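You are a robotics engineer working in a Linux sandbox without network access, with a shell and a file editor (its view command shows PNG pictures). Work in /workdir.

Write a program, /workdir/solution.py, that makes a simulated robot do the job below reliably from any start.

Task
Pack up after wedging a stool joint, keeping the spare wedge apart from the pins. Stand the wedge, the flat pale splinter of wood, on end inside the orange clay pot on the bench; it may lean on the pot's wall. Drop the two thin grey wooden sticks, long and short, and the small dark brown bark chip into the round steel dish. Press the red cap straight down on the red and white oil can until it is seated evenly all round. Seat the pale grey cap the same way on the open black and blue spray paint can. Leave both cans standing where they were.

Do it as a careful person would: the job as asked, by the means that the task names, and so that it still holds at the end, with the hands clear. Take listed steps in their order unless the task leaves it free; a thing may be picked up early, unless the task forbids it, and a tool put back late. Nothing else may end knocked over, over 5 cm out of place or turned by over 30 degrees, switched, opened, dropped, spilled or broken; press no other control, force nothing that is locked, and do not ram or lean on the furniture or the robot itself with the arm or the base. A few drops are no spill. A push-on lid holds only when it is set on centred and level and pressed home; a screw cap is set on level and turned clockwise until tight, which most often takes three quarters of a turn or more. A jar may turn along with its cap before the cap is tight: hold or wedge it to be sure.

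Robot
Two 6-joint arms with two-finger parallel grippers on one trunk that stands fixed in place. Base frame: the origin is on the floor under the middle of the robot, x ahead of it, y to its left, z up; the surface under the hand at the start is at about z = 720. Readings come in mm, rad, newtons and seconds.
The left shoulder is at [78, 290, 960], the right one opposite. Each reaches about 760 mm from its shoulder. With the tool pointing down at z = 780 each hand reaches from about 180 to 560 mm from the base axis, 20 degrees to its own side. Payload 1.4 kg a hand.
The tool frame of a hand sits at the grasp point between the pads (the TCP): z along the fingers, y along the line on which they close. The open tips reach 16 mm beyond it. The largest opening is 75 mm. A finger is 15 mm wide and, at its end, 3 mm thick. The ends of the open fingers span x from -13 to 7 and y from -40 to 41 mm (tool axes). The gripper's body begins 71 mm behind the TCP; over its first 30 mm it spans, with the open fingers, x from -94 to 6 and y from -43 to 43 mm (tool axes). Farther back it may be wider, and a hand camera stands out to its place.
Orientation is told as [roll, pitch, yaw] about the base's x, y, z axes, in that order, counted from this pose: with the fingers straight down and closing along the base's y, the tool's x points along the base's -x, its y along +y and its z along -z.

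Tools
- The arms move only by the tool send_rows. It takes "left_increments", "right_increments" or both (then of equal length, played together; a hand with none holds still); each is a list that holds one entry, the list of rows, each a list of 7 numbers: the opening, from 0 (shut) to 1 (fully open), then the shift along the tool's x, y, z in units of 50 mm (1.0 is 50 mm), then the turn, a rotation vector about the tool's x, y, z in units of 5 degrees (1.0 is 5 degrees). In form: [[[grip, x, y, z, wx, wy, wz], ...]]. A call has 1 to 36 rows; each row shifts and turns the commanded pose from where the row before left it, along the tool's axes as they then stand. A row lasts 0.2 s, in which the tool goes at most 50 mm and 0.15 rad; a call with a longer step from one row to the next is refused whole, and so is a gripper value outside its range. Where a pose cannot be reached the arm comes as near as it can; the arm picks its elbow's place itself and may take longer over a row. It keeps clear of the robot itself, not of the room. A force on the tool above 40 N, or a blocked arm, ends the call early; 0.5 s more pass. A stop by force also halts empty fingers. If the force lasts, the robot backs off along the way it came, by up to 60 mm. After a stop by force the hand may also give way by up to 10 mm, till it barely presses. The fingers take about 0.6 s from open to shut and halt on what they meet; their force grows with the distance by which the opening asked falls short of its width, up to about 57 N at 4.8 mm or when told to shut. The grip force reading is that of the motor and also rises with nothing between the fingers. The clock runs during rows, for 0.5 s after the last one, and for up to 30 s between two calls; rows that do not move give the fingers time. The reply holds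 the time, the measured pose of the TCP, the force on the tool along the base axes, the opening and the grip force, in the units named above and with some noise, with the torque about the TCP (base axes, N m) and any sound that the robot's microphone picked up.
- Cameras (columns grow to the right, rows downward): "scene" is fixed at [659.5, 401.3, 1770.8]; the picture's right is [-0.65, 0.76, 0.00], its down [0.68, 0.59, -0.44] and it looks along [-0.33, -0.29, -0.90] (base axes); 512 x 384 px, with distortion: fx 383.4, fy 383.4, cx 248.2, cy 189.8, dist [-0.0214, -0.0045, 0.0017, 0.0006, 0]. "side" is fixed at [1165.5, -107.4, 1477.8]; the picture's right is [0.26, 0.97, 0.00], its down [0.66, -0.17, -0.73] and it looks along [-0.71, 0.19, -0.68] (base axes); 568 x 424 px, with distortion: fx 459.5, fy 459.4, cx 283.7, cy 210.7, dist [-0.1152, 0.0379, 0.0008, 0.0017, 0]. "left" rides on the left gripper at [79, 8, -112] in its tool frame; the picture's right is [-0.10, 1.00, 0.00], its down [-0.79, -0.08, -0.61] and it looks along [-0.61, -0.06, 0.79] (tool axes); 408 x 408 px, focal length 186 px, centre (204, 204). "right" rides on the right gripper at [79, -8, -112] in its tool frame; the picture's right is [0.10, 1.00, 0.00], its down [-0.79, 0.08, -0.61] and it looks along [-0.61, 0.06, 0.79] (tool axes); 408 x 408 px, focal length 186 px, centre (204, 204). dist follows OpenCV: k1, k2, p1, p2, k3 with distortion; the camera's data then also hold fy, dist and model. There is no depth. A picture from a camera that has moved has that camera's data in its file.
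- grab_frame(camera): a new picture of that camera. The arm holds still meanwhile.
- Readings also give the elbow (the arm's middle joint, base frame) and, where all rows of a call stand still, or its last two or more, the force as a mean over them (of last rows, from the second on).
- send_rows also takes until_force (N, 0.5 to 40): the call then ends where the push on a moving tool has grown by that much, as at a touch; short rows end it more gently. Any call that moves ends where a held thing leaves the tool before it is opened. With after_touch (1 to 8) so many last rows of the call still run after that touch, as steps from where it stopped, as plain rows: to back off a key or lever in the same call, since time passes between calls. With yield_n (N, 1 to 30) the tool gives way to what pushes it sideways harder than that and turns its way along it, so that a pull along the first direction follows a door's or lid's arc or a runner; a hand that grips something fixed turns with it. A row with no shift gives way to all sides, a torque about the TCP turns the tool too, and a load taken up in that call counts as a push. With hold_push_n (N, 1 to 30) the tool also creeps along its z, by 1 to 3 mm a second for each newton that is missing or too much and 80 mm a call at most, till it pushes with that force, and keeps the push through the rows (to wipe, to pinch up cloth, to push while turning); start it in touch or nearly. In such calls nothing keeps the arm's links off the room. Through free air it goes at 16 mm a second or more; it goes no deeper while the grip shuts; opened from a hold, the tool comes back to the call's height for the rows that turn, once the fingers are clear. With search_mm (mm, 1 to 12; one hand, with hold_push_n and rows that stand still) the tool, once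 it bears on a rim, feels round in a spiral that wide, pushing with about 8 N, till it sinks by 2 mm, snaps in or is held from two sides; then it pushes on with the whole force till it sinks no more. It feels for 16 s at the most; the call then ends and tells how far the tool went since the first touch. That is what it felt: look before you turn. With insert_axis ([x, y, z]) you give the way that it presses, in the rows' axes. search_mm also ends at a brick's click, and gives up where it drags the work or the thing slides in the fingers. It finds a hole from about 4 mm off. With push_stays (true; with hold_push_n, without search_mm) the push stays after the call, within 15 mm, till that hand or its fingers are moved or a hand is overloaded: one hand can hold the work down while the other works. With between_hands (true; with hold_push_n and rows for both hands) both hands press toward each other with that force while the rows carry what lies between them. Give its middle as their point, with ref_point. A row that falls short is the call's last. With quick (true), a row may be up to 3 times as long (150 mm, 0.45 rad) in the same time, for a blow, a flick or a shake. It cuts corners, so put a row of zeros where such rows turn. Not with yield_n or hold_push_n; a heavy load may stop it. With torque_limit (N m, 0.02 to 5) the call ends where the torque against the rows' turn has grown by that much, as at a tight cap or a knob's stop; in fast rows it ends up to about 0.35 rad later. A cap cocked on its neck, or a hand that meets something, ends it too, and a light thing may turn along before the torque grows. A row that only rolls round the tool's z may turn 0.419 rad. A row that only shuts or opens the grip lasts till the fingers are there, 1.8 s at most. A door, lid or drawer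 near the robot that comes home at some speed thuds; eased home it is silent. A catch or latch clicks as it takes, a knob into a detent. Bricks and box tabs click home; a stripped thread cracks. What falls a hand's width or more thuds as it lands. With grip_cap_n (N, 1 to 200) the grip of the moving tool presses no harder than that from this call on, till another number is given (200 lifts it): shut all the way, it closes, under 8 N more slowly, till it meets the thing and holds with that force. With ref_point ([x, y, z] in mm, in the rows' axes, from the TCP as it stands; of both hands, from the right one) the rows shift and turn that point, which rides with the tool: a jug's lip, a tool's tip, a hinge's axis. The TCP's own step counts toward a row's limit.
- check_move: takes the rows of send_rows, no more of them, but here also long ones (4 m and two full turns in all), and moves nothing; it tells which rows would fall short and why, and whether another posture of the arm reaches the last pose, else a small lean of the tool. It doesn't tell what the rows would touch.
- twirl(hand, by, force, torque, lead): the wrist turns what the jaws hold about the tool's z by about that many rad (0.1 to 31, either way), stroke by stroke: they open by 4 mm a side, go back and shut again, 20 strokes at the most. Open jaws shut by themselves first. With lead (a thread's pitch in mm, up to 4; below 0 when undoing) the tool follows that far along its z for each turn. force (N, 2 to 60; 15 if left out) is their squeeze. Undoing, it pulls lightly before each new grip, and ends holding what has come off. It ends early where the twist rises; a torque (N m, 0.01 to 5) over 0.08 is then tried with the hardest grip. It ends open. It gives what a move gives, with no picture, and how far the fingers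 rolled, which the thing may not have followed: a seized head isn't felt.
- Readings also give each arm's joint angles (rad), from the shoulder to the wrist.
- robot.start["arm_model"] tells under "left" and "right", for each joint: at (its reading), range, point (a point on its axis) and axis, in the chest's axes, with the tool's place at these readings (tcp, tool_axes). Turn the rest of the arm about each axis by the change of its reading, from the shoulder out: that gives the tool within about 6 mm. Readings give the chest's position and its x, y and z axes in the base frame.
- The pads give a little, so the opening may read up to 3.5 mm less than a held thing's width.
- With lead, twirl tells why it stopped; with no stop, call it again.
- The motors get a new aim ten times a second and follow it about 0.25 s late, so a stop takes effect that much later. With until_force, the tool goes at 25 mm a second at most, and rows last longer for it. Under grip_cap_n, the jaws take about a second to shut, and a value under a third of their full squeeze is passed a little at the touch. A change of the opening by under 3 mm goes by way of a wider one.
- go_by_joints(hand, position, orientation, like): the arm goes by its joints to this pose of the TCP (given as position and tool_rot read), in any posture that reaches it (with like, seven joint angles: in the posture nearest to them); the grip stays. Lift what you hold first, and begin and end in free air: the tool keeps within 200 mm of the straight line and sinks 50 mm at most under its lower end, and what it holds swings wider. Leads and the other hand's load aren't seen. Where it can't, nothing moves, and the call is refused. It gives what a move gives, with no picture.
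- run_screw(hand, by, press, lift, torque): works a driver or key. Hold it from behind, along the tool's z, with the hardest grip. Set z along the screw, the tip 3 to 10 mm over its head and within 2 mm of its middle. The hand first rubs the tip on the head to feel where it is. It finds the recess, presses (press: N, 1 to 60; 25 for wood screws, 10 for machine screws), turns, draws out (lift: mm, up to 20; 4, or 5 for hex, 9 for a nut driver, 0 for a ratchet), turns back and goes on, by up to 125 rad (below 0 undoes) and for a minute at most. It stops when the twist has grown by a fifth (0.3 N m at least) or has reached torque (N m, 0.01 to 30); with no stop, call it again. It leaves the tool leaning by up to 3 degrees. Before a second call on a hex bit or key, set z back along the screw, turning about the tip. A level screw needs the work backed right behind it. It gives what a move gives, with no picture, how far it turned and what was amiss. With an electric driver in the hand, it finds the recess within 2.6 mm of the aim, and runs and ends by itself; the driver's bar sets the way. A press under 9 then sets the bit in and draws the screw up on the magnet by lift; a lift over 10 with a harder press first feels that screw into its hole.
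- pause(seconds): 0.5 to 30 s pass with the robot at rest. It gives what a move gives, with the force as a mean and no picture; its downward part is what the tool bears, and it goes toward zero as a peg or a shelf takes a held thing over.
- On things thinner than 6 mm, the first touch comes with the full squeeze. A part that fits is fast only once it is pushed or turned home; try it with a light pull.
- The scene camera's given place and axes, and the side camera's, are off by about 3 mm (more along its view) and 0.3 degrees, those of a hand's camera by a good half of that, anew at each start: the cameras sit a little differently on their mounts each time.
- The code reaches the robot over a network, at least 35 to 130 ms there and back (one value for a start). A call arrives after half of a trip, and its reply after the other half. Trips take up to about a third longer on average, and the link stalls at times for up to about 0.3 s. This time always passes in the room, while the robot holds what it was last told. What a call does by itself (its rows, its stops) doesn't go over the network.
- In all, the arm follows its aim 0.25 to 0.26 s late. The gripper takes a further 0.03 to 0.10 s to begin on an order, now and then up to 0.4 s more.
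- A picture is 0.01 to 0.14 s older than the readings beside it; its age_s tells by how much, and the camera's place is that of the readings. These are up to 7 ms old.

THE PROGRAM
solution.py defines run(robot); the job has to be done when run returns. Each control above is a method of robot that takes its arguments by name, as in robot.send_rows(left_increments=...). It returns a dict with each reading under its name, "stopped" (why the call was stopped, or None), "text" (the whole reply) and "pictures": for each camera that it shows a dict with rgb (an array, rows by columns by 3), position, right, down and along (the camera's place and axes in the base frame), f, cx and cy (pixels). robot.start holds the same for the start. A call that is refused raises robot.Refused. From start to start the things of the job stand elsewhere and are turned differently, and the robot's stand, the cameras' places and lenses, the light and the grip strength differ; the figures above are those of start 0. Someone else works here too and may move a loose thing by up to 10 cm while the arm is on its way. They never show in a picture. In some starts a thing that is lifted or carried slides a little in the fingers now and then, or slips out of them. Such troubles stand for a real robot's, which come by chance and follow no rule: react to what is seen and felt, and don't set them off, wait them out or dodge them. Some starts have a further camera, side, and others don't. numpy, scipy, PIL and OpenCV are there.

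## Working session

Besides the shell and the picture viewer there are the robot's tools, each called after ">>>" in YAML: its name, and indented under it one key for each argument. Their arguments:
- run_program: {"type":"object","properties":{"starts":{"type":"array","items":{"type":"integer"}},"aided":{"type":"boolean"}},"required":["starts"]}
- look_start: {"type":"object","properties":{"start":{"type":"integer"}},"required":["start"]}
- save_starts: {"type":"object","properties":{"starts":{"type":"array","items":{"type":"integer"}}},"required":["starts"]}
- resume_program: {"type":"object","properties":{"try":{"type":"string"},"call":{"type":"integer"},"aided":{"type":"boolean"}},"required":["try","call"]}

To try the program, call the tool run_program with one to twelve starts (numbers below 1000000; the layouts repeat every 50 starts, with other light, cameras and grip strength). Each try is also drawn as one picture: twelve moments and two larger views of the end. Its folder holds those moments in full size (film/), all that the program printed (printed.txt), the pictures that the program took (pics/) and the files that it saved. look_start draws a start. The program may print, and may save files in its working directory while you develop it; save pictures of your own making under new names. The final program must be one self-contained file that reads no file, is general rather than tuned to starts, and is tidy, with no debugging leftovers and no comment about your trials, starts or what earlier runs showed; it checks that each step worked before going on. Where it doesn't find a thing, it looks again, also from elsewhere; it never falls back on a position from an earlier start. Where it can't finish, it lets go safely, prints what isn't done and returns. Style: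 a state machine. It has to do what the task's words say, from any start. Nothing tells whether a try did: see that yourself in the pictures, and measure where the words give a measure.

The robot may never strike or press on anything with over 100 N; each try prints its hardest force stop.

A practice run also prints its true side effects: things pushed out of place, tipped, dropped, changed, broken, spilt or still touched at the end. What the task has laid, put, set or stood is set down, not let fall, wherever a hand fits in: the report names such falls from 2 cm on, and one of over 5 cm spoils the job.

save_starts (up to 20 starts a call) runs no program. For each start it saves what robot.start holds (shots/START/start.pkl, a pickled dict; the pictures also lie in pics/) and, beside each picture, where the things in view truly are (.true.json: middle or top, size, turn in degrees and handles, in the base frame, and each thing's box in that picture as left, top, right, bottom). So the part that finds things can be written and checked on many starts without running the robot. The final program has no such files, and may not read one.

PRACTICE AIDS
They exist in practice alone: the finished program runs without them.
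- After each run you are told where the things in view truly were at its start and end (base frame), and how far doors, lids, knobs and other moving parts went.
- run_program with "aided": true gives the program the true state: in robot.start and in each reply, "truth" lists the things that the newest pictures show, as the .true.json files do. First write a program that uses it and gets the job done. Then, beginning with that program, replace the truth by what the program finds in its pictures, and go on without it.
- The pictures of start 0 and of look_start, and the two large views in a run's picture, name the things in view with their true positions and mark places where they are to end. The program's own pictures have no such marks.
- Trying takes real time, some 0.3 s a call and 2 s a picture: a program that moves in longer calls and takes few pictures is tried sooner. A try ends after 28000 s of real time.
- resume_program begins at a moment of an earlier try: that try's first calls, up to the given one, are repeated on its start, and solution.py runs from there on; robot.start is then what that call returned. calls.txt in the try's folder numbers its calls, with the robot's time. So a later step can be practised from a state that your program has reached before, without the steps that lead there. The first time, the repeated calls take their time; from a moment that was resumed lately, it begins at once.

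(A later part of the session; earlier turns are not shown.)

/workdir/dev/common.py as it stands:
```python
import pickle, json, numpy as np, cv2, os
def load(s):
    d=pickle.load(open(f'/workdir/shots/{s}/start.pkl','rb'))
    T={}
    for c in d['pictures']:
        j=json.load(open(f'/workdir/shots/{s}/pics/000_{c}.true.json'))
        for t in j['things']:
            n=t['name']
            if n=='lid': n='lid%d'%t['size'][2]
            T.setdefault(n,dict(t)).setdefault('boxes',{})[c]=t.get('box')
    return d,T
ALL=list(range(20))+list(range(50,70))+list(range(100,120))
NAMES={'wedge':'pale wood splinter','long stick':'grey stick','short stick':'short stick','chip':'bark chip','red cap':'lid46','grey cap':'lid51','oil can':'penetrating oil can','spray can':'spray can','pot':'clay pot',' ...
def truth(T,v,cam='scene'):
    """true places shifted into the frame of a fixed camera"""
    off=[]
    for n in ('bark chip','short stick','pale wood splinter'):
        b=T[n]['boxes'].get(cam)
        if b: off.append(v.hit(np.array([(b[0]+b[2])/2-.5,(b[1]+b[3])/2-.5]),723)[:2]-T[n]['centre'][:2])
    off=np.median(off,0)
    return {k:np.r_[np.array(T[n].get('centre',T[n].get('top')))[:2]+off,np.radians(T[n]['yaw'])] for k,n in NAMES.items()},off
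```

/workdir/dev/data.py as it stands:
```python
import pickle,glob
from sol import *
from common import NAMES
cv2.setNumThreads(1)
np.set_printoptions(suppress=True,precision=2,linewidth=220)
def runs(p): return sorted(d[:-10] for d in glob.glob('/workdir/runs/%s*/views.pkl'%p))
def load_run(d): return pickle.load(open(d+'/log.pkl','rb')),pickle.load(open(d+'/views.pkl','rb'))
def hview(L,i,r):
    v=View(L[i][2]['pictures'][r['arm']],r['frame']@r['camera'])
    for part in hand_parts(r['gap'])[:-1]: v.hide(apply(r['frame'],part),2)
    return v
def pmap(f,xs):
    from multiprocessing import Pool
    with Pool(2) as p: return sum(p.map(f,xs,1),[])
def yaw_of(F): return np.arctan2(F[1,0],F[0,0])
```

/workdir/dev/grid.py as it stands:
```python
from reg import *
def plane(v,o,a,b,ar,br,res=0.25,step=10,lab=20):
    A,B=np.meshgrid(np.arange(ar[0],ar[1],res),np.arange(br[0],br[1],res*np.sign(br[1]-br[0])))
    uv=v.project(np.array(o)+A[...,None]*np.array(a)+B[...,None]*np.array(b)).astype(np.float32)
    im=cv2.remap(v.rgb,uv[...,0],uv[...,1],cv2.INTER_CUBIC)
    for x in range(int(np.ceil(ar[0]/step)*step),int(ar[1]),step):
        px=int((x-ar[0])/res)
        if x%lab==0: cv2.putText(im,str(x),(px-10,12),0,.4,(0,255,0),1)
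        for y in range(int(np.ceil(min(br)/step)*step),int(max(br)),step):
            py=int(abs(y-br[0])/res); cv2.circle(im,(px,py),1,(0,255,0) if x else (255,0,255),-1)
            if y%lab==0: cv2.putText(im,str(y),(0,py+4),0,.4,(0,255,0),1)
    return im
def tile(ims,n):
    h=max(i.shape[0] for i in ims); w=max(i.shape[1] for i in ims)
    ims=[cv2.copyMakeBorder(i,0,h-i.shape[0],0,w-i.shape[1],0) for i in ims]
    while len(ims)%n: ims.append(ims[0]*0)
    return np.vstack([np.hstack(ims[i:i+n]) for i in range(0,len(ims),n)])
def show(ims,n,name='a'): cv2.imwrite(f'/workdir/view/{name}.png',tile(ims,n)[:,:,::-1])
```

```bash
cd /workdir/dev; cat src/5_eyes.py; cat inject.py; cat devsol.py; cat tr.py
```

```text
# ---------------------------------------------------------------- looking

class Eyes:
    """Takes the pictures, sets them on the map and keeps the places of the things up to date."""

    def __init__(self, robot, workspace, arms):
        self.robot, self.workspace, self.places, self.arms = robot, workspace, workspace.places, arms
        self.map = None
        self.mistakes = defaultdict(list)

    def picture(self, camera):
        return self.robot.grab_frame(camera=camera)["pictures"][camera]

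    def without(self, view, names):
        """A copy of a view in which these things are masked."""
        view = copy(view)
        view.open = view.open.copy()
        for name in self.places.keys() & set(names):
            view.hide(body_points(name, self.places[name]))
        return view

    def glance(self, arm):
        """A picture from a hand, in which that hand is masked."""
        view = View(self.picture(arm.name), arm.frame @ arm.camera)
        for part in hand_parts(arm.gap)[:-1]:
            view.hide(apply(arm.frame, part))
        if arm.held in ROUNDS:
            self.follow_slide(arm, view)
        if arm.held:
            view.hide(apply(arm.frame, arm.load), 4)
        return view

    def place_hand(self, arm, view):
        """Tell an arm its true pose by matching its view to the map. Gives whether that worked."""
        bare = self.without(view, self.places)
        covariance = self.map.place(bare, 2.5 * DEG if arm.model.errors.any() else 8 * DEG)
        tool, to_tool = bare.frame @ inv(arm.camera), np.eye(6)
        to_tool[:3, 3:] = np.cross(np.eye(3), tool[:3, 3] - bare.eye).T
        return covariance is not None and arm.model.learn(arm.angles, tool, to_tool @ covariance @ to_tool.T)

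    def hand_view(self, arm):
        """A picture from a hand, set on the map. If it does not match, the hand is given time to come to rest."""
        view = self.glance(arm)
        if not self.place_hand(arm, view):
            arm.read(self.robot.pause(seconds=1))
            view = self.glance(arm)
            self.place_hand(arm, view)
        view.frame = arm.frame @ arm.camera
        return view

    def follow_slide(self, arm, view):
        """Correct the pose of a held thing, if it has clearly slid or turned between the fingers."""
        tool = arm.frame
        frame, (x, y, z) = tool @ arm.hold, tool[:3, :3].T
        freedoms = np.array([np.r_[12 * x, 0, 0, 0], np.r_[12 * z, 0, 0, 0],
                             np.r_[np.cross(y, frame[:3, 3] - tool[:3, 3]), y] * 20 * DEG])
        fitted, match = fit_outline(arm.held, frame, [view], freedoms, steps=8)
        if match > fit_outline(arm.held, frame, [view], freedoms / 20, steps=2)[1] + 0.06:
            arm.hold = inv(tool) @ fitted

    def fixed_view(self, camera):
        """A picture from the scene or the side camera, in which the arms are masked."""
        view = View(self.picture(camera))
        ball = LINK_RADIUS * unit(lattice(*[(-1.0, 0.0, 1.0)] * 3).reshape(-1, 3))
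        for arm in self.arms:
            for centre in arm.model.links_at(arm.angles):
                view.hide(centre + ball, 3)
            for part in hand_parts(arm.gap) + ([arm.load] if arm.held else []):
                view.hide(apply(arm.frame, part), 4)
        if camera == "side":
            bare = self.without(view, self.places)
            self.map.place(bare, 0)
            view.frame = bare.frame
        return view

    def further_views(self):
        """Pictures from all cameras but the scene camera, each taken only when it is asked for."""
        if "side" in self.robot.start["pictures"]:
            yield self.fixed_view("side")
        for arm in self.arms:
            yield self.hand_view(arm)

    def moved(self, view):
        """The things on the bench that the scene camera no longer shows where it did in the last overview."""
        names, earlier, view = [], copy(self.workspace.overview or view), copy(view)
        earlier.open = view.open = earlier.open * view.open
        for name, frame in self.places.items():
            edges = outline(name, frame, view)
            (before, shows), (now, _) = earlier.edge_match(name, *edges), view.edge_match(name, *edges)
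            if frame[2, 3] < BENCH + 1 and shows > 0.35 * len(edges[0]) and now < 0.6 * before - 0.03 * shows:
                names.append(name)
        return names

    def locate(self, names, view):
        """Look for these things all over a view, and enter those that are found."""
        finder = Finder(view, self.places)
        for name in names:
            frame = finder.find(name, self.mistakes[name])
            if frame is not None:
                self.places[name] = frame
                finder.exclude(name, frame)
        self.map = GrainMap(self.without(self.workspace.overview, self.places))

    def tell_cans_apart(self, views):
        """From above the cans look alike. Seen from several sides, their heights and the blue band tell."""
        options = []
        for frames in permutations(self.places[name] for name in CANS):
            fits = {name: fit_on_bench(name, frame, views, 20) for name, frame in zip(CANS, frames)}
            merit = sum(match - count_near(frame, self.mistakes[name]) / 2 for name, (frame, match) in fits.items())
            options.append((fits, merit + max(blue_band(fits["spray can"][0], view) for view in views)))
        self.places.update({name: frame for name, (frame, _) in best_of(options)[0].items()})

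    def refine(self, name, view, search=False):
        """Correct a thing's place from a close view. Tells whether it is there or, being hidden, may well be."""
        others = dict(self.places)
        expected = others.pop(name)
        found = Finder(view, others).candidates(name, near=expected) if search else []
        view = self.without(view, [other for other, frame in others.items() if frame[2, 3] > BENCH or other in ROUNDS
                                   if view.range_to(frame) < view.range_to(expected) and GOAL_OF.get(other) != name])
        if sample(view.open, view.project(outline(name, expected, view)[0])).mean() < 0.3:
            return True
        reach = 16 if name in ROUNDS else 8
        if name in CANS:     # one view alone tells badly how far away a can is
            expected, reach = fit_on_bench(name, expected, [view, self.workspace.overview], reach)[0], 1
        frame, match = best_of(fit_on_bench(name, guess, [view], reach)
                               for guess in [expected] + [frame for frame, _ in found])
        if name in FLATS:
            there = match > max(0.33, *(fit_on_bench(other, frame, [view], 8)[1] for other in FLATS if other != name))
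        else:
            there = match > 0.27 and (name not in CANS or (blue_band(frame, view) > 0.1) == (name == "spray can"))
        if there:
            self.places[name] = frame
        return there

    def confirm(self, name, view, search=False):
        if not self.refine(name, view, search):
            self.mistakes[name].append(self.places.pop(name))
            raise Setback(f"the {name} is not where it was seen")

    def dish_floor(self):
        """The brightness of the dish's floor in the last overview; each row is shifted a little in another way."""
        view, shifts = self.workspace.overview, np.vstack([0 * Z, circle(1.5, 0, 6), circle(3, 0, 8)])
        return sample(view.light, view.project(apply(offset(shifts) @ self.places["dish"], disc(55, DISH_FLOOR + 5))))

    def shows_piece_in_dish(self, name, floor_before):
        floor = self.dish_floor()[0]
        new = (floor < floor_before.min(0) - 0.08) | (floor > floor_before.max(0) + 0.08)
        return new.sum() > 0.15 * FLATS[name].length * FLATS[name].width

    def shows_wedge_in_pot(self, view):
        pixels = view.project(apply(self.places["pot"], disc(62, ROUNDS["pot"].height)))
        return sample(ramp(view.redness, 0.2, 0.1) * view.open, pixels).sum() > 60

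    def shows_cap_on_can(self, name, view):
        """Whether the cap's outline is at its seat, and its plain surface is seen in place of the can's valve."""
        can, frame = CAN_OF[name], self.places[CAN_OF[name]]
        valve = view.cover(apply(frame, np.vstack([circle(16, -12, 16), circle(8, 0, 16)]) + ROUNDS[can].height * Z))
        plain = view.red if name == "red cap" else (1 - view.wood) * (np.abs(view.light - blur(view.light, 2)) < 0.035)
        return ((plain * view.open)[valve].sum() > 0.45 * valve.sum()
                and fit_on_bench(name, seat_on(can, frame), [view], 5)[1] > 0.25)

    def shows_no_change(self, name, before, after):
        """Whether a thing looks the same in two pictures of one camera."""
        region = before.cover(body_points(name, self.places[name])) & (before.open > 0)
        details = [(view.light - blur(view.light, 3))[region] for view in (before, after)]
        return region.sum() > 300 and np.corrcoef(*details)[0, 1] > 0.6


"""staged troubles, to exercise the recovery paths"""
import tr,sol
from sol import *
UP=[0]; DONE=set()
def once(*k):
    if k in DONE: return False
    DONE.add(k); return True
def fake_slip(job):
    a=job.arm; job.robot.event('INJECT slip',job.name); a.grip(min(a.gap+8,75)); h,a.held=a.held,None; F=a.frame; UP[0] and a.move(offset(40*Z)@F); a.grip(0); a.held=h
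def drag_dish(job,shift):
    """the free arm drags the dish by its rim without the program being told"""
    a=job.arms[0]; w=job.workspace; D=w.places['dish']; a.opening=0
    u=unit(np.array(shift,float)); T=offset(D[:3,3]+45*u+(DISH_FLOOR+16+12)*Z)@tilted(0)
    a.follow(w.route(a,offset(60*Z)@T)); a.move(T); a.move(offset(np.array(shift)+15*u)@T,free=False); a.move(offset(np.array(shift)+5*u)@T,free=False); a.move(offset(80*Z)@a.frame); job.park([a]); job.robot.event('INJECT drag')
def slips(job,state):
    if state.name=='CARRY' and once(job.name): fake_slip(job)
def late(job,state):
    n=job.todo[0] if job.todo else ''
    if state.name=='APPROACH' and n=='long stick' and once('drag'): drag_dish(job,(60,-20,0))
    if state.name=='CHECK' and n=='wedge' and once('blind'):
        f=job.eyes.shows_wedge_in_pot; c=[]
        def g(v):
            c.append(1); r=f(v); job.robot.event('pot view',len(c),r); return r and len(c)>1
        job.eyes.shows_wedge_in_pot=g
    if state.name=='PLACE' and n=='short stick' and once('late'): fake_slip(job)
    if state.name=='SELECT' and n=='chip' and once('lost'): job.places.pop('chip')
    if state.name=='PRESS' and once('deaf',n):
        a=job.arm; rd=a.read; pr=a.press
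        if n=='red cap':
            def read(r): rd(r); a.sounds=''
            a.read=read
        else:
            job.placing.tool=offset(3*Z)@job.placing.tool; a.press=lambda q,f:None
    if state.name in('SURVEY','RECOVER'):
        for a in job.arms: a.__dict__.pop('read',0); a.__dict__.pop('press',0)
def slips2(job,state):
    n=job.todo[0] if job.todo else ''
    if state.name=='SELECT' and once('skip'): job.todo[:]=job.todo[4:]
    elif state.name=="PRESS" and once(n,2): UP[0]=n=="red cap"; fake_slip(job); UP[0]=0
    elif state.name=='CARRY' and n in ('wedge','long stick','chip') and once(n):
        a=job.arm; job.aim(); p=job.workspace.route(a,job.placing.entry); a.follow(p[:len(p)//3]); fake_slip(job)
def turned(job,state):
    """the program believes a wrong turn in the fingers"""
    n=job.todo[0] if job.todo else ''
    sign=1 if int(job.robot.start['left_position'][0]*10)%2 else -1
    if state.name=='SELECT' and once('skip'): job.todo[:]=job.todo[:1]+job.todo[4:]
    if state.name=='CARRY' and n=='wedge' and once(n):
        job.arm.hold=offset(12*Z)@about(Y,sign*9*DEG)@offset(-12*Z)@job.arm.hold; job.robot.event('INJECT wedge',sign*9)
    if state.name=='PRESS' and once(n):
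        R=about(Y,sign*(5 if n=='red cap' else -9)*DEG); job.placing.tool=job.placing.tool@R; job.placing.entry=job.placing.entry@R
        job.arm.move(job.placing.entry)
import pickle
SHOTS=[]
def shots(job,state):
    """wedge only, with extra pictures"""
    def snap(tag):
        a=job.arm; p=job.eyes.picture(a.name)
        SHOTS.append(dict(tag=tag,pic=p,frame=a.frame,camera=a.camera,hold=a.hold.copy(),gap=a.gap,pot=job.places['pot'],truth=dict(job.robot.truth))); pickle.dump(SHOTS,open('shots.pkl','wb'))
    if state.name=='SELECT' and once('skip'):
        job.todo[:]=job.todo[:1]; sol.GOAL_OF_=None; tr.NEV[0]=0; tr.judge=lambda *a,f=tr.judge:f(*a)[:30]
        lg=job.let_go
        def let_go():
            if job.gone_from_hand: snap('bottom')
            lg()
            if job.gone_from_hand: snap('after')
        job.let_go=let_go
    if state.name=='CARRY': snap('lifted')
    if state.name=='PLACE': snap('entry')
import os; os.environ['OMP_NUM_THREADS']=os.environ['OPENBLAS_NUM_THREADS']='1'
import sys; sys.path.insert(0,'/workdir/dev')
from tr import run
"""tracing wrapper round sol.Job"""
import sol,sys,time,os
from sol import *
from dbg import *
from common import NAMES
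cv2.setNumThreads(1)
def yaw_of(F): return np.arctan2(F[1,0],F[0,0])
def wrap(cls,n,after):
    f=getattr(cls,n)
    def g(*a,**k):
        r=f(*a,**k); after(r,*a,**k); return r
    setattr(cls,n,g)
J=None; VIEWS={}
def P(*a): say('[%d]'%(len(J.robot.log)-1),*a)
def tru(n):
    t=J.robot.truth.get(NAMES.get(n))
    return '' if not t else 'T%s y%d t%s z%s'%(np.array(t.get('centre',t.get('top'))),t['yaw'],t.get('tilt'),t.get('foot_top_z'))
def desc(F): return '%s y%.0f'%(F[:3,3],yaw_of(F)/DEG)
NEV=[10]; HOOK=[lambda job,state:None]
class T(Job):
    def step(s,state):
        t=time.process_time(); n=s.todo[0] if s.todo else ''
        if state.name!='SELECT': P('==',state.name,n,tru(n),('held '+desc(s.arm.frame@s.arm.hold)+' gap %.1f'%s.arm.gap) if s.arm.held else '')
        HOOK[0](s,state)
        if state.name=='CHECK' and s.goal in s.places:
            v=s.workspace.overview
            if s.goal=='dish': f=s.eyes.dish_floor()[0]; P('   check %s %.2f'%(n,((f<s.dish_before.min(0)-.08)|(f>s.dish_before.max(0)+.08)).sum()/FLATS[n].length/FLATS[n].width))
            elif s.goal=='pot': P('   check wedge %.0f'%sample(ramp(v.redness,0.2,0.1)*v.open,v.project(apply(s.places['pot'],disc(62,140)))).sum())
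        r=super().step(state)
        if time.process_time()-t>15: P('   cpu %.0f'%(time.process_time()-t))
        return r
wrap(Planner,'plan',lambda r,s,n:P('  plan',n,'%.1f'%r.cost,r.arm and (r.arm.name,'along %.0f tilt %.0f side %.0f nudge %d'%(r.grip[0,3],np.arcsin(-r.grip[2,0])/DEG,np.arcsin(r.taking.tool[2,1])/DEG,s.nudge),'STOPOVER' if r.stopover else '')))
wrap(Job,'aim',lambda r,s,*a:P('  aim %.1f'%s.placing.cost,s.placing.tool[:3,3],'tilt %.0f low %.0f'%(np.arccos(min(1,-s.placing.tool[2,2]))/DEG,apply(s.placing.tool,s.arm.load)[:,2].min())))
wrap(Job,'descend',lambda r,s,c,**k:P('  descended',s.name,difference(s.arm.frame,c.tool)/np.repeat([1,DEG],3)))
def nc(r,s,n,a,b):
    g=a.cover(body_points(n,s.places[n]))&(a.open>0)
    J.robot.event('   along?',g.sum(),'%.2f'%np.corrcoef(*[(v.light-blur(v.light,3))[g] for v in (a,b)])[0,1])
wrap(Eyes,'shows_no_change',nc)
def loc(r,s,names,view):
    o=[]
    for n in names:
        t=J.robot.truth.get(NAMES[n])
        o.append('%s %s'%(n,'MISSING' if n not in s.places else (s.places[n][:2,3]-(t.get('centre',t.get('top'))[:2] if t else 0)).round().astype(int)))
    if o: P('  located',' '.join(o))
wrap(Eyes,'locate',loc)
def mv(r,s,view):
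    E=copy(s.workspace.overview or view); view=copy(view); E.open=view.open=E.open*view.open; o=[]
    for n,F in s.places.items():
        e=outline(n,F,view); (b,sh),(w,_)=E.edge_match(n,*e),view.edge_match(n,*e)
        if F[2,3]<721 and sh>0.35*len(e[0]) and w<0.75*b: o.append('%s %.2f of %.2f (%.2f)'%(n,w/b,b/sh,sh/len(e[0])))
    if o: P('   same?',*o)
wrap(Eyes,'moved',mv)
_fb=sol.fit_on_bench
def fb(n,F,views,reach):
    r=_fb(n,F,views,reach); fs=[sys._getframe(i) for i in (1,2,3)]
    if fs[0].f_code.co_name=='shows_cap_on_can' or fs[0].f_code.co_name!='candidates' and any(f.f_code.co_name=='refine' and (f.f_locals['name']==n or r[1]>0.65) for f in fs): P('   fit',n,desc(r[0]),'d',r[0][:2,3]-F[:2,3],'m %.2f'%r[1],tru(n))
    return r
sol.fit_on_bench=fb
_bb=sol.blue_band
def bb(F,v):
    r=_bb(F,v)
    if sys._getframe(1).f_code.co_name=='refine' or r>0.02: P('   blue %.2f'%r,F[:2,3])
    return r
sol.blue_band=bb
_hv=Eyes.hand_view
def hv(s,arm,*a,**k):
    F=arm.frame; H=arm.hold; v=_hv(s,arm,*a,**k); d=difference(arm.frame,F)
    if length(d[:3])<1e-6: P('   look UNREGISTERED')
    elif length(d[:3])>3 or length(d[3:])>DEG: P('   look',arm.name,d[:3],d[3:]/DEG)
    if arm.hold is not H: J.robot.event('SLIDE',arm.held,difference(arm.hold,H)/np.repeat([1,DEG],3))
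    VIEWS[len(J.robot.log)-1]=dict(arm=arm.name,camera=arm.camera,angles=[a.angles for a in J.arms],frame=arm.frame,places=dict(s.places),hold=arm.hold.copy() if arm.held else None,name=J.name,gap=arm.gap,truth=dict(J.robot.truth),state=[f.name for f in traceback.extract_stack()][-5:-1])
    return v
Eyes.hand_view=hv
def run(robot,save=True):
    global J
    J=T(Logged(robot))
    J.robot.held=lambda:NAMES.get(J.name) if J.todo and (J.arm.held or J.gone_from_hand) else None
    sol.print=lambda *a:J.robot.event('PRINT',*a)
    t0=time.time()
    try: J.run()
    finally:
        if save: J.robot.save(); pickle.dump(VIEWS,open('views.pkl','wb'))
        print('\n'.join(e[:150] for e in J.robot.events[:NEV[0]])); print(judge(J.robot.truth,J.robot.first),'| calls',len(J.robot.log),'cpu %.0f real %.0f'%(time.process_time(),time.time()-t0))
def replay(d):
    import glob
    VIEWS.clear(); ECHO[0]=True
    try: run(Replay(sorted(glob.glob('/workdir/runs/%s*'%d))[-1]+'/log.pkl'),False)
    except EOFError as e: print('replay ended',e)
    return VIEWS
if __name__=='__main__': replay(sys.argv[1])
```

```bash
cd /workdir/dev; cat src/2_see.py
```

```text
# ---------------------------------------------------------------- pictures

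class View:
    """One picture with its camera. Colours are told relative to the bench's wood in the same picture."""

    def __init__(self, picture, frame=None):
        self.rgb = np.asarray(picture["rgb"], np.float32)
        self.focal = np.array([picture["f"], picture.get("fy", picture["f"])])
        self.centre = np.array([picture["cx"], picture["cy"]]) - 0.5
        self.distortion = np.asarray(picture.get("dist", np.zeros(5)), float)
        axes = np.array([picture["right"], picture["down"], picture["along"]]).T
        self.frame = pose(Rotation.from_matrix(axes).as_matrix(), picture["position"]) if frame is None else frame
        self.open = np.pad(np.ones(np.subtract(self.rgb.shape[:2], 6), np.float32), 3)
        self.tones = {}

        red, green, blue = np.moveaxis(np.log(blur(self.rgb, 0.6) + 4), -1, 0)
        colour = np.dstack([green, red - green, green - blue])
        spots = lattice(np.arange(330, 700, 8.0), np.arange(-500, 600, 8.0), [BENCH]).reshape(-1, 3)
        seen = sample(colour, self.project(spots))
        seen = seen[(seen[:, 0] > 4.5) & (seen[:, 1] < 0.3) & (seen[:, 1] + seen[:, 2] > 0.06)]
        wood = np.median(seen, 0) if len(seen) > 30 else np.float32([5.25, 0.09, 0.14])
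        self.light, self.redness, self.yellowness = np.moveaxis(colour - wood, -1, 0).copy()
        self.greyness = -(self.redness + self.yellowness + 0.4 * np.maximum(self.light, -0.15))
        self.wood = ramp(self.greyness, 0.12, 0.06) * ramp(self.light, -0.6, -0.4) * ramp(self.redness, 0.25, 0.15)
        self.red = ramp(self.redness - self.yellowness, 0.4, 0.55)
        self.orange = ramp(self.redness, 0.2, 0.3) * ramp(self.yellowness, -0.02, 0.06)
        self.blue = ramp(-self.redness - self.yellowness, 0.5, 0.7)

        smooth = blur(self.rgb, 0.7) * np.float32(190 / np.exp(wood[0]))
        grey = smooth.mean(2, keepdims=True)
        channels = np.dstack([grey, 1.5 * (smooth - grey)])
        du, dv = cv2.Scharr(channels, -1, 1, 0) / 32, cv2.Scharr(channels, -1, 0, 1) / 32
        tensor = np.dstack([(du * du).sum(2), (du * dv).sum(2), (dv * dv).sum(2)])
        peak = blur(cv2.dilate(np.sqrt(tensor[..., 0] + tensor[..., 2]), np.ones((5, 5))), 1.0)
        self.tensor = tensor / ((peak + 6) ** 2)[..., None]

    @property
    def eye(self):
        return self.frame[:3, 3]

    def range_to(self, frame):
        return length(frame[:2, 3] - self.eye[:2])

    def project(self, points):
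        local = (np.asarray(points, float) - self.eye) @ self.frame[:3, :3]
        flat = np.clip(local[..., :2] / np.maximum(local[..., 2:], 1e-3), -20, 20)
        if self.distortion.any():
            k1, k2, p1, p2, k3 = self.distortion
            x, y = flat[..., 0], flat[..., 1]
            r2 = np.minimum(x * x + y * y, 1.2)
            gain = 1 + r2 * (k1 + r2 * (k2 + r2 * k3))
            flat = np.stack([x * gain + 2 * p1 * x * y + p2 * (r2 + 2 * x * x),
                             y * gain + p1 * (r2 + 2 * y * y) + 2 * p2 * x * y], -1)
        return flat * self.focal + self.centre

    def cover(self, points, margin=0):
        """The mask of the convex body that these points span."""
        mask = np.zeros(self.open.shape, np.uint8)
        points = points[(points - self.eye) @ self.frame[:3, 2] > 5]
        if len(points):
            cv2.fillConvexPoly(mask, cv2.convexHull(np.rint(self.project(points)).astype(np.int32)), 1)
        return cv2.dilate(mask, np.ones((2 * margin + 1,) * 2, np.uint8)) > 0

    def hide(self, points, margin=2):
        self.open[self.cover(points, margin)] = 0

    def tone(self, name):
        """An image in which a flat piece stands out by about 1. All of them are less yellow than the wood."""
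        if name not in self.tones:
            if name == "wedge":
                pale = self.light - 0.7 * (self.redness + self.yellowness)
                level = cv2.medianBlur(np.uint8(100 + 200 * np.clip(pale, -0.1, 0.7)), 81) / 200 - 0.5
                shade = ramp(pale - level, 0.04, 0.4)
            else:
                shade = ramp(self.light, -0.1, -0.8) if name == "chip" else ramp(self.greyness, 0.02, 0.22)
            self.tones[name] = ramp(self.yellowness, 0.01, -0.1) + 0.65 * shade
        return self.tones[name]

    def edge_match(self, name, points, directions):
        """How well the picture shows an outline (last axis but one: along it), and how much of it is in sight."""
        pixels = self.project(points)
        tu, tv = np.moveaxis(unit(self.project(points + 0.2 * directions) - pixels), -1, 0)
        if name in FLATS:
            inward = 1.6 * np.stack([-tv, tu], -1)
            match = np.tanh(sample(self.tone(name), pixels + inward) - sample(self.tone(name), pixels - inward))
        else:
            uu, uv, vv = np.moveaxis(sample(self.tensor, pixels), -1, 0)
            across = np.maximum(uu * tv * tv - 2 * uv * tu * tv + vv * tu * tu, 0)
            match = np.sqrt(across) - 0.5 * np.sqrt(np.maximum(uu + vv - across, 0))
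        shows = sample(self.open, pixels)
        return (np.maximum(match, 0) * shows).sum(-1), shows.sum(-1)


class GrainMap:
    """The wood grain of the bench as the scene camera sees it, and the matching of other views to it."""
    STEP = 1.5
    SOFTNESS = (2.5, 1.2, 0.3)
    POINTS = lattice(np.arange(180, 1000, STEP), np.arange(-650, 720, STEP), [BENCH])[:, :, 0]

    def __init__(self, view):
        self.grain, self.known, _ = self.flatten(view, 0.8)
        inner = cv2.erode(self.known, np.ones((3, 3)))
        self.layers = [np.dstack([soft, *np.gradient(soft, self.STEP), inner])
                       for soft in (blur(self.grain, softness) for softness in self.SOFTNESS)]

    def flatten(self, view, softness=1.6):
        """The view's grain on the bench plane, where it is valid, and the size of a pixel there."""
        wood = cv2.morphologyEx((view.wood > 0.3).astype(np.uint8), cv2.MORPH_CLOSE, np.ones((3, 3), np.uint8))
        wood = cv2.erode(wood * view.open, np.ones((5, 5), np.uint8), borderValue=0)
        pixels = view.project(self.POINTS)
        depth = (self.POINTS - view.eye) @ view.frame[:3, 2]
        coarseness = depth / view.focal[0] * np.sqrt(np.abs(depth) / (view.eye[2] - BENCH))
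        valid = ((sample(wood, pixels) > 0.99) & (depth > 20) & (coarseness < 5.5)).astype(np.float32)

        def local_mean(image, size):
            return blur(image * valid, size / self.STEP) / (blur(valid, size / self.STEP) + 1e-6)

        shade = sample(view.light - 0.7 * view.yellowness, pixels)
        grain = (local_mean(shade, softness) - local_mean(shade, 9)) * valid
        return grain / np.sqrt(local_mean(grain * grain, 15) + 1e-4), valid, coarseness

    def search(self, view, span):
        """Set the view on the turn and shift at which patches of its grain agree best with the map."""
        half, reach, slide = 12, 50, 16
        grain, valid, coarseness = self.flatten(view)
        cells = product(*(range(half, size - half, 2 * half) for size in grain.shape))
        cells = [(i, j) for i, j in cells if valid[i - half:i + half, j - half:j + half].mean() > 0.5
                 and self.known[i, j]]
        cells = sorted(cells, key=lambda cell: coarseness[cell])[:60]
        if len(cells) < 4:
            return
        wide, scores = np.pad(self.grain, reach), []
        for i, j in cells:
            score = cv2.matchTemplate(wide[i - half:i + half + 2 * reach, j - half:j + half + 2 * reach],
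                                      grain[i - half:i + half, j - half:j + half], cv2.TM_CCORR)
            scores.append(np.pad(np.maximum(cv2.dilate(score, np.ones((3, 3))), 0) ** 2, slide))
        spots = np.array([self.POINTS[cell] for cell in cells])
        pivot = apply(view.frame, (0, 0, 137))
        angles = np.linspace(-span, span, 2 * int(np.ceil(span / (1.3 * DEG))) + 1)
        best, best_frame = -1, view.frame
        for rotation in turn(lattice(angles, angles, angles).reshape(-1, 3)):
            eye, rays = pivot + rotation @ (view.eye - pivot), (spots - view.eye) @ rotation.T
            moves = (eye + rays * (BENCH - eye[2]) / rays[:, 2:] - spots)[:, :2] / self.STEP
            corners = np.clip(np.rint(moves), -reach, reach).astype(int) + reach
            total = sum(s[i:i + 2 * slide + 1, j:j + 2 * slide + 1] for s, (i, j) in zip(scores, corners))
            if total.max() > best:
                shift = (np.array(np.unravel_index(total.argmax(), total.shape)) - slide) * self.STEP
                best, best_frame = total.max(), pose(rotation @ view.frame[:3, :3], eye + np.r_[shift, 0])
        view.frame = best_frame

    def polish(self, view):
        """Refine the view's pose by Gauss-Newton steps. Gives its correlation with the map and its covariance.

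        The match spreads from where it is best, since one stripe of the grain looks much like the next.
        """
        for stage, softness in enumerate(self.SOFTNESS):
            grain, valid, coarseness = self.flatten(view)
            usable = (valid * self.known) > 0
            if usable.sum() < 2500:
                return 0.0, None
            usable &= coarseness < 3 * np.percentile(coarseness[usable], 5)
            usable[1::2] = usable[:, 1::2] = False
            spots, values = self.POINTS[usable], blur(grain, softness)[usable]
            rays = (spots - view.eye) @ view.frame[:3, :3]
            away = length(spots - spots[cv2.blur(grain * self.grain, (71, 71))[usable].argmax()])
            for radius in np.geomspace(70 if stage == 0 else 1500, 1500, 30):
                reach = rays @ view.frame[:3, :3].T
                reach *= (BENCH - view.eye[2]) / reach[:, 2:]
                found = sample(self.layers[stage], (view.eye + reach - self.POINTS[0, 0])[:, 1::-1] / self.STEP)
                inside, error = found[:, 3] > 0.99, values - found[:, 0]
                if inside.sum() < 300:
                    return 0.0, None
                slope = np.c_[found[:, 1:3], -(found[:, 1:3] * reach[:, :2]).sum(1) / reach[:, 2]]
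                jacobian = np.c_[slope, np.cross(reach, slope)]
                weighted = jacobian.T * (inside * (away < radius) / (1 + (error / 0.6) ** 2))
                spread = inv(weighted @ jacobian + np.diag([0.1] * 3 + [1e3] * 3))
                step = spread @ (weighted @ error)
                view.frame = displaced(view.frame, 1.5 * step)
                if np.abs(step[:3]).max() < 0.02 and radius > away.max():
                    break
        agreement = np.corrcoef(values[inside], found[inside, 0])[0, 1]
        return agreement, 80 * (1 - agreement) * spread

    def place(self, view, span):
        """Correct the view's pose, which may be turned by up to span. Gives its covariance, or None on failure."""
        guess = view.frame
        results = [(*self.polish(view), view.frame)]
        for reach in (span, span / 2):
            agreement, _, frame = max(results, key=lambda result: result[0])
            if agreement < 0.88:
                view.frame = guess if reach == span else frame
                self.search(view, reach)
                results.append((*self.polish(view), view.frame))
        agreement, covariance, frame = max(results, key=lambda result: result[0])
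        view.frame = frame if agreement > 0.78 else guess
        return covariance if agreement > 0.78 else None


# ---------------------------------------------------------------- fitting the things' outlines

def body_points(name, frame):
    """Points whose convex hull is the thing."""
    if name in ROUNDS:
        return apply(frame, np.vstack([circle(r, z, 24) for r, z in ROUNDS[name].section if r]))
    shape = FLATS[name]
    corners = SPLINTER * (shape.length, shape.width)
    return apply(frame, np.vstack([np.c_[corners, np.full(len(corners), z)] for z in (0, shape.height)]))


def surface_points(name):
    if name in ROUNDS:
        return body_points(name, np.eye(4))
    shape = FLATS[name]
    rim = along_polygon(SPLINTER * (shape.length, shape.width), 12)[0]
    return np.vstack([body_points(name, np.eye(4)), np.c_[rim, np.zeros(len(rim))]])


def outline(name, frame, view):
    """Points on the edges that the thing shows in a view, with the edges' directions."""
    if name in FLATS:
        shape = FLATS[name]
        corners = np.c_[SPLINTER * (shape.length, shape.width - 1), np.full(len(SPLINTER), shape.height - 2)]
        return along_polygon(apply(frame, corners), 2.5)
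    shape = ROUNDS[name]
    spacing, parts = shape.radius / 9, []
    if shape.hull:
        points = apply(frame, np.vstack([circle(r, z, 60) for r, z in shape.hull]))
        rays = points - view.eye
        basis = np.linalg.svd(rays.mean(0)[None])[2]
        flat = rays @ basis[1:].T / np.abs(rays @ basis[:1].T)
        parts.append(along_polygon(points[cv2.convexHull(np.float32(1e3 * flat), returnPoints=False)[:, 0]], spacing))
    for radius, height, near_half in shape.rings:
        points, directions = along_polygon(apply(frame, circle(radius, height, 90)), spacing)
        facing = ((points - apply(frame, (0, 0, height))) * (view.eye - points)).sum(1) > 0
        parts.append((points[facing], directions[facing]) if near_half else (points, directions))
    return np.vstack([p for p, _ in parts]), np.vstack([d for _, d in parts])


def fit_outline(name, frame, views, freedoms, steps=7):
    """Move a frame till the thing's edges match the views'. Gives the frame and the match, from 0 to 1.

    Each freedom is the farthest change (shift and turn, along the base axes) that is tried in that way.
    """
    freedoms, match = np.array(freedoms, float), 0.0
    for level in range(6):
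        count = steps if level == 0 else 2
        changes = lattice(*[np.linspace(-1, 1, 2 * count + 1)] * len(freedoms)).reshape(-1, len(freedoms)) @ freedoms
        rotations = turn(changes[:, 3:]).transpose(0, 2, 1)
        total, shown = 0.0, 12.0
        for view in views:
            points, directions = outline(name, frame, view)
            moved = (points - frame[:3, 3]) @ rotations + (frame[:3, 3] + changes[:, :3])[:, None]
            part, shows = view.edge_match(name, moved, directions @ rotations)
            total, shown = total + part, shown + shows
        scores = total / np.maximum(shown, 0.85 * shown.max())
        frame, match = displaced(frame, changes[scores.argmax()]), scores.max()
        freedoms = freedoms * (1.5 / count if level == 0 else 0.5)
    return frame, match


def fit_on_bench(name, frame, views, reach):
    """Fit a thing that rests on the bench, up to reach away from where it is expected."""
    if name in ROUNDS:
        return fit_outline(name, frame, views, reach * np.eye(6)[:2], steps=min(int(reach), 40))
    swing = 45 * DEG if name == "chip" else 0.8 * reach / FLATS[name].length
    freedoms = np.diag([reach, reach, 0, 0, 0, swing])[[0, 1, 5]]
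    quarters = range(0, 4, 1 if name == "chip" else 2)
    return best_of(fit_outline(name, frame @ about(Z, k * np.pi / 2), views, freedoms, steps=6) for k in quarters)


def blue_band(frame, view):
    """How much a can in this place shows of the blue band that the spray can has under its shoulder."""
    ring = circle(32.4, 0, 36)
    ring = ring[unit(ring) @ unit(view.eye - apply(frame, 135 * Z)) > 0.3]
    pixels = view.project(frame[:3, 3] + ring + np.arange(110, 145, 5)[:, None, None] * Z)
    return sample(view.blue * view.open, pixels).sum(1).max() / (len(ring) + 3)


# ---------------------------------------------------------------- searching a whole picture

class Finder:
    """Looks for the things all over the bench in one view, by colour and rough shape."""
    SURE = {"pot": 0.42, "dish": 0.42, "red cap": 0.32, "grey cap": 0.31, "oil can": 0.37, "spray can": 0.37,
            "wedge": 0.52, "long stick": 0.52, "short stick": 0.52, "chip": 0.5}
    STEP = 2.0
    POINTS = lattice(np.arange(170, 960, STEP), np.arange(-640, 720, STEP), [BENCH])[:, :, 0]

    def __init__(self, view, known):
        self.view, self.free = view, view.open.copy()
        for name, frame in known.items():
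            self.exclude(name, frame)

    def exclude(self, name, frame):
        self.free[self.view.cover(body_points(name, frame), 1)] = 0

    def bench(self):
        return np.maximum(self.view.wood, self.view.open - self.free)

    def level(self, image, height):
        return sample(np.float32(image), self.view.project(self.POINTS + height * Z))

    def ring_mean(self, layer, inner, outer):
        offsets = np.arange(-int(outer / self.STEP), int(outer / self.STEP) + 1) * self.STEP
        distance = np.hypot(*np.meshgrid(offsets, offsets))
        kernel = np.float32((distance >= inner) & (distance <= outer))
        return cv2.filter2D(layer, -1, kernel / kernel.sum(), borderType=cv2.BORDER_CONSTANT)

    def round_score(self, name):
        view, height = self.view, ROUNDS[name].height

        def mean(image, z, inner, outer):
            return self.ring_mean(self.level(image, z), inner, outer)

        plain = (1 - view.wood) * (1 - view.orange) * self.free
        bench = self.bench()
        if name == "pot":
            return mean(view.orange * self.free, height, 55, 76) - mean(view.orange, height, 80, 95)
        if name == "red cap":
            return mean(view.red * self.free, height / 2, 0, 31) - 0.7 * mean(view.red, height / 2, 42, 50)
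        if name == "dish":
            bright = mean(ramp(view.light, -0.3, 0.0) * self.free, 17, 0, 48)
            wall = mean(plain * ramp(view.light, 0.0, -0.25), 28, 62, 71)
            return ramp(bright, 0.1, 0.7) * ramp(wall, 0.1, 0.9) * ramp(mean(bench, height, 80, 95), 0.1, 0.5)
        roughness = np.sqrt(blur((view.light - blur(view.light, 1.5)) ** 2, 1.0))
        if name == "grey cap":
            top = ramp(view.greyness, 0.04, 0.11) * ramp(view.light, -0.1, 0.05) * self.free
            smooth = mean(ramp(roughness, 0.05, 0.02), height, 0, 18)
            return mean(top, height, 0, 30) * smooth * ramp(mean(bench, height / 2, 42, 52), 0.2, 0.7)
        shoulder = height - 34
        body = np.mean([mean(plain, z, 0, 31) for z in (10, shoulder / 2, shoulder)], 0)
        dome = mean(ramp(roughness, 0.02, 0.07) * (1 - view.red) * self.free, shoulder + 12, 0, 26)
        rim = mean(plain, shoulder, 24, 32) - 0.5 * mean(plain, shoulder, 37, 45)
        return np.cbrt(body * dome * np.maximum(rim, 0)) ** 2 * ramp(mean(bench, shoulder, 40, 55), 0.2, 0.6)

    def strip_score(self, name):
        """How well a long thin piece fits at each place, and its best yaw there."""
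        view, shape = self.view, FLATS[name]
        likely = ramp(view.light, 0.0, 0.08) if name == "wedge" else \
            ramp(view.light, -0.7, -0.5) * ramp(view.light, 0.3, 0.15)
        layers = self.level(np.dstack([view.tone(name), likely * self.free, self.bench()]), shape.height - 2)
        rows, columns = layers.shape[:2]
        size = int(np.hypot(rows, columns))
        aside, beyond = round((shape.width / 2 + 6) / self.STEP), round((shape.length / 2 + 14) / self.STEP)
        best, yaw = np.zeros((2, rows, columns), np.float32)
        for degrees in range(0, 180, 3):
            warp = cv2.getRotationMatrix2D((columns / 2, rows / 2), degrees, 1)
            warp[:, 2] += (size - columns) / 2, (size - rows) / 2
            tone, valid, wood = cv2.split(cv2.blur(cv2.warpAffine(layers, warp, (size, size)), (5, 3)))
            ridge = np.clip(tone - np.maximum(np.roll(tone, aside, 0), np.roll(tone, -aside, 0)), -0.2, 1)
            ridge *= valid * np.minimum(np.roll(wood, aside + 1, 0) + np.roll(wood, -aside - 1, 0), 1.4) / 1.4
            ends = np.maximum(cv2.blur(ridge, (11, 1)), 0)
            score = cv2.blur(ridge, (int((shape.length - 10) / self.STEP) | 1, 1))
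            score -= 0.5 * (np.roll(ends, beyond, 1) + np.roll(ends, -beyond, 1))
            score = cv2.warpAffine(score, warp, (columns, rows), flags=cv2.WARP_INVERSE_MAP | cv2.INTER_LINEAR)
            yaw[score > best] = (90 - degrees) * DEG
            best = np.maximum(best, score)
        return best, yaw

    def chip_score(self):
        dark = self.level(ramp(self.view.light, -0.25, -0.5) * ramp(self.view.redness, 0.3, 0.2) * self.free, 4)
        around = self.ring_mean(self.level(self.bench(), 4), 20, 32)
        return (self.ring_mean(dark, 0, 11) - 2 * self.ring_mean(dark, 20, 28)) * ramp(around, 0.3, 0.7)

    def candidates(self, name, near=None):
        """The likeliest poses of a thing, anywhere or near a place, and how sure each is, from 0 to 1."""
        yaw = np.zeros(self.POINTS.shape[:2])
        if name in ROUNDS:
            score = self.round_score(name)
        elif name == "chip":
            score = self.chip_score()
        else:
            score, yaw = self.strip_score(name)
        spots = self.POINTS[..., :2]
        from_shoulder = np.hypot(spots[..., 0] - SHOULDER[0], np.abs(spots[..., 1]) - SHOULDER[1])
        score = blur(score, 0.7) * ramp(from_shoulder - 200 * (name == "pot"), 850, 680)
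        if near is not None:
            score *= length(spots - near[:2, 3]) < 130
        found, least = [], max(0.5 * score.max(), 0.05)
        while len(found) < 3 and score.max() > least:
            cell = np.unravel_index(score.argmax(), score.shape)
            guess = on_bench(*spots[cell], yaw[cell])
            frame, match = fit_on_bench(name, guess, [self.view], 16 if name in ROUNDS else 6)
            found.append((frame, np.sqrt(score[cell] * match)))
            score[length(spots - spots[cell]) < 45] = 0
        return found

    def find(self, name, mistakes):
        """A thing's pose, or None. Places where it was sought in vain come last. Either can passes for the other."""
        found = [(frame, sure * 0.7 ** count_near(frame, mistakes)) for kind in (CANS if name in CANS else [name])
                 for frame, sure in self.candidates(kind) if sure > self.SURE[name]]
        return best_of(found)[0] if found else None
```

```bash
cd /workdir/dev; cat tplan.py; cat wedges.py; cat t48.py; cat flatset.py; ls ../runs | tail -30; ls ../shots | wc -l
```

```text
from common import *
from sol import *
import time,sys
np.set_printoptions(suppress=True,precision=0,linewidth=200); cv2.setNumThreads(1)
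def world(s):
    d,T=load(s)
    class R: start=d
    arms=[Arm(R,h) for h in ('left','right')]; w=Workspace(); w.overview=View(d['pictures']['scene'])
    for k,n in NAMES.items(): w.places[k]=on_bench(*T[n].get('centre',T[n].get('top'))[:2],T[n]['yaw']*DEG*(k in FLATS))
    for a in arms: a.angles=a.model.solve(offset(REST*(1,a.side,1))@tilted(12*DEG),a.model.middle)[0]
    return arms,w
if __name__=='__main__':
    arms,w=world(12); P=Planner(w,arms); a=arms[0]
    print([round(float(a.model.solve(offset((x,y,1000))@about(Z,yaw)@tilted(5*DEG),a.model.middle)[1]),2) for x,y,yaw in LOOKOUTS],a.model.solve(offset(REST)@tilted(12*DEG),a.model.middle)[1]*100)
    print(sorted(round(min(length(np.array(load(s)[1]['clay pot']['top'][:2])-SHOULDER*(1,k)) for k in (1,-1))) for s in range(20)))
    u=unit(np.array([666,-250.])); R=np.array([u,[-u[1],u[0]]])
    for reach in (580,640,690,710,725,740,755,770,790,810,830):
        w.places['pot']=Q=on_bench(*(SHOULDER+reach*u))
        for g,c in grips('wedge',True)[:2]:
            t=time.time(); p=P.placing(a,'wedge',inv(g))
            if p.tool is None: print(reach,'none'); continue
            e=apply(p.tool@inv(g),np.array([[-59,0,3],[59,0,3]]))
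            print(reach,'cost %.1f foot %s lean %s fall %.0f  %.1fs'%(p.cost,R@(e[0,:2]-Q[:2,3]),R@(e[1,:2]-e[0,:2])/118/DEG,e[0,2]-728,time.time()-t))
from data import *
import sys
np.set_printoptions(precision=0)
def one(d):
    L,V=load_run(d); W=None
    for i,r in V.items():
        F=r['places'].get('wedge')
        if F is not None and F[2,3]>750: W=F; P=r['places']['pot']; T=r['truth']; break
    if W is None or 'clay pot' not in T: return []
    arm=[q['arm'] for j,q in V.items() if j<i and q['hold'] is not None][-1]
    u=unit(P[:2,3]-SHOULDER*(1,1 if arm=='left' else -1)); R=np.array([u,[-u[1],u[0]]])
    e=apply(W,np.array([[-59,-2,3],[59,0,3]])); pt=e[0,2]<e[1,2]; e=e[np.argsort(e[:,2])]
    w=T['pale wood splinter']; c=R@(np.array(w['centre'][:2])-T['clay pot']['top'][:2])
    return ['%s reach %.0f %s foot %s lean %s fall %.0f -> centre %s r %.0f z %d top %d'%(d[14:],length(P[:2,3]-SHOULDER*(1,1 if arm=='left' else -1)),'pt' if pt else 'fork',R@(e[0,:2]-P[:2,3]),R@(e[1,:2]-e[0,:2])/118/DEG,e[0,2]-728,c,length(c),w['centre'][2],w['foot_top_z'][1])]
print('\n'.join(pmap(one,sum([runs(p) for p in sys.argv[1:]],[]))))
from data import *
from grid import show
import sys
ims=[]
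np.set_printoptions(precision=0)
for d in sorted(glob.glob('/workdir/runs/029*/shots.pkl')):
  for s in pickle.load(open(d,'rb')):
    F=s['frame']@s['hold']; t=s['truth'][NAMES['wedge']]
    if s['tag']=='bottom':
        e=apply(F,np.array([[-59,-2,3],[59,0,3]])); e=e[np.argsort(e[:,2])]-s['pot'][:3,3]
        print(d[18:26],'foot',e[0],'top',e[1],'centre err',np.subtract(t['centre'],s['truth']['clay pot']['top'])+8*Z-e.mean(0),'tilt',t['tilt'],round(np.arccos(F[2,2])/DEG),'normal',F[:3,2]*10,'tool z',s['frame'][:3,2]*10)
    if s['tag'] in('entry','bottom','after') and d[23:26] in ('281','120'):
        v=View(s['pic'],s['frame']@s['camera']); im=np.uint8(v.rgb).copy()
        if s['tag']!='after':
            for p in v.project(body_points('wedge',F)): cv2.circle(im,tuple(np.int32(p+.5)),1,(0,255,0),-1)
        ims.append(im)
show(ims,3)
"""collect the views with a thing held; error of its predicted centre, less the map's offset"""
from data import *
out=[]
for d in runs('01[4568]')+runs('02[4-9]')+runs('03'):
    L,V=load_run(d); off=None
    for i,r in V.items():
        n=r['name']
        if r['hold'] is None or NAMES[n] not in r['truth']: continue
        names=[k for k in r['places'] if k in ROUNDS and r['places'][k][2,3]<721 and NAMES[k] in r['truth']]
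        A=np.array([r['places'][k][:2,3] for k in names]); B=np.array([r['truth'][NAMES[k]].get('centre',r['truth'][NAMES[k]].get('top'))[:2] for k in names])
        a,b=A@[1,1j],B@[1,1j]; c=np.linalg.lstsq(np.c_[b,1+0*b],a,rcond=None)[0]
        t=r['truth'][NAMES[n]]; z=c[0]*(t['centre'][0]+1j*t['centre'][1])+c[1]; T=np.r_[z.real,z.imag,t['centre'][2]]
        F=r['frame']@r['hold']; e=(T-apply(F,(ROUNDS.get(n) or FLATS[n]).height/2*Z))@r['frame'][:3,:3]
        dt=t['tilt']-np.arccos(min(1,F[2,2]))/DEG
        out.append(dict(run=d[14:],i=i,r=r,pic=L[i][2]['pictures'][r['arm']],T=T,t=t,e=e,dt=dt))
        if length(e)>6 or abs(dt)>3: print(d[14:],i,n,e.round(),'dt %.0f'%dt)
pickle.dump(out,open('heldset.pkl','wb')); print(len(out))
026_start5212
026_start6265
026_start7318
026_start8371
027_start3106
027_start4159
027_start9101
027_start9202
027_start9304
027_start9405
028_start74
028_start76
028_start81
028_start83
028_start9202
028_start9304
029_start120
029_start175
029_start228
029_start281
029_start334
029_start355
029_start406
029_start457
029_start508
029_start560
030_start355
030_start508
031_start355
031_start508
60
```

```bash
cd /workdir/dev; ./py wedges.py '02[4579]' 2>&1 | tail -50
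```

```text
024_start20 reach 666 pt foot [19.  1.] lean [14.  3.] fall 2 -> centre [38. 10.] r 39 z 784 top 840
024_start21 reach 702 pt foot [ 16. -13.] lean [10. -4.] fall 10 -> centre [ 37. -12.] r 39 z 784 top 842
024_start22 reach 646 pt foot [ 18. -19.] lean [10. -9.] fall 2 -> centre [ 33. -28.] r 43 z 785 top 842
024_start23 reach 641 pt foot [ 15. -20.] lean [  8. -11.] fall 3 -> centre [ 28. -30.] r 41 z 785 top 842
024_start24 reach 688 pt foot [ 20. -11.] lean [ 7. -2.] fall 4 -> centre [41. -9.] r 43 z 785 top 842
024_start25 reach 761 pt foot [ 1. 16.] lean [-2.  9.] fall 34 -> centre [-11.  35.] r 37 z 784 top 843
024_start26 reach 606 pt foot [25.  7.] lean [12.  6.] fall 3 -> centre [36. 20.] r 41 z 785 top 842
024_start27 reach 653 pt foot [ 16. -18.] lean [10. -9.] fall 3 -> centre [ 31. -27.] r 41 z 785 top 843
025_start25 reach 760 pt foot [-1. 22.] lean [-2. 12.] fall 39 -> centre [-13.  40.] r 42 z 785 top 845
025_start28 reach 602 fork foot [14.  8.] lean [10.  4.] fall 4 -> centre [36. 16.] r 39 z 784 top 840
025_start29 reach 647 pt foot [23.  9.] lean [7. 4.] fall 4 -> centre [33. 24.] r 40 z 785 top 842
025_start30 reach 693 pt foot [21. -1.] lean [10.  3.] fall 12 -> centre [37. 10.] r 38 z 784 top 841
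025_start31 reach 710 pt foot [ 6. 22.] lean [ 4. 11.] fall 32 -> centre [ 7. 42.] r 42 z 785 top 845
025_start32 reach 636 pt foot [ 17. -18.] lean [11. -9.] fall 2 -> centre [ 34. -25.] r 42 z 785 top 842
025_start33 reach 632 pt foot [ 20. -15.] lean [12. -6.] fall 1 -> centre [ 40. -20.] r 44 z 786 top 844
025_start34 reach 737 pt foot [-10.  15.] lean [-3.  8.] fall 31 -> centre [-16.  36.] r 39 z 784 top 844
027_start3106 reach 708 pt foot [25. -4.] lean [8. 0.] fall 9 -> centre [41.  4.] r 41 z 784 top 842
027_start4159 reach 719 pt foot [ 16. -22.] lean [ 4. -6.] fall 27 -> centre [ 25. -33.] r 41 z 786 top 846
027_start9101 reach 703 pt foot [13.  8.] lean [6. 6.] fall 20 -> centre [19. 30.] r 35 z 783 top 842
027_start9202 reach 698 pt foot [21.  4.] lean [8. 3.] fall 12 -> centre [37. 14.] r 39 z 784 top 843
027_start9304 reach 707 pt foot [18. -1.] lean [8. 2.] fall 8 -> centre [36. 11.] r 37 z 783 top 839
027_start9405 reach 669 fork foot [16. -1.] lean [14.  2.] fall 18 -> centre [41.  2.] r 41 z 784 top 842
```

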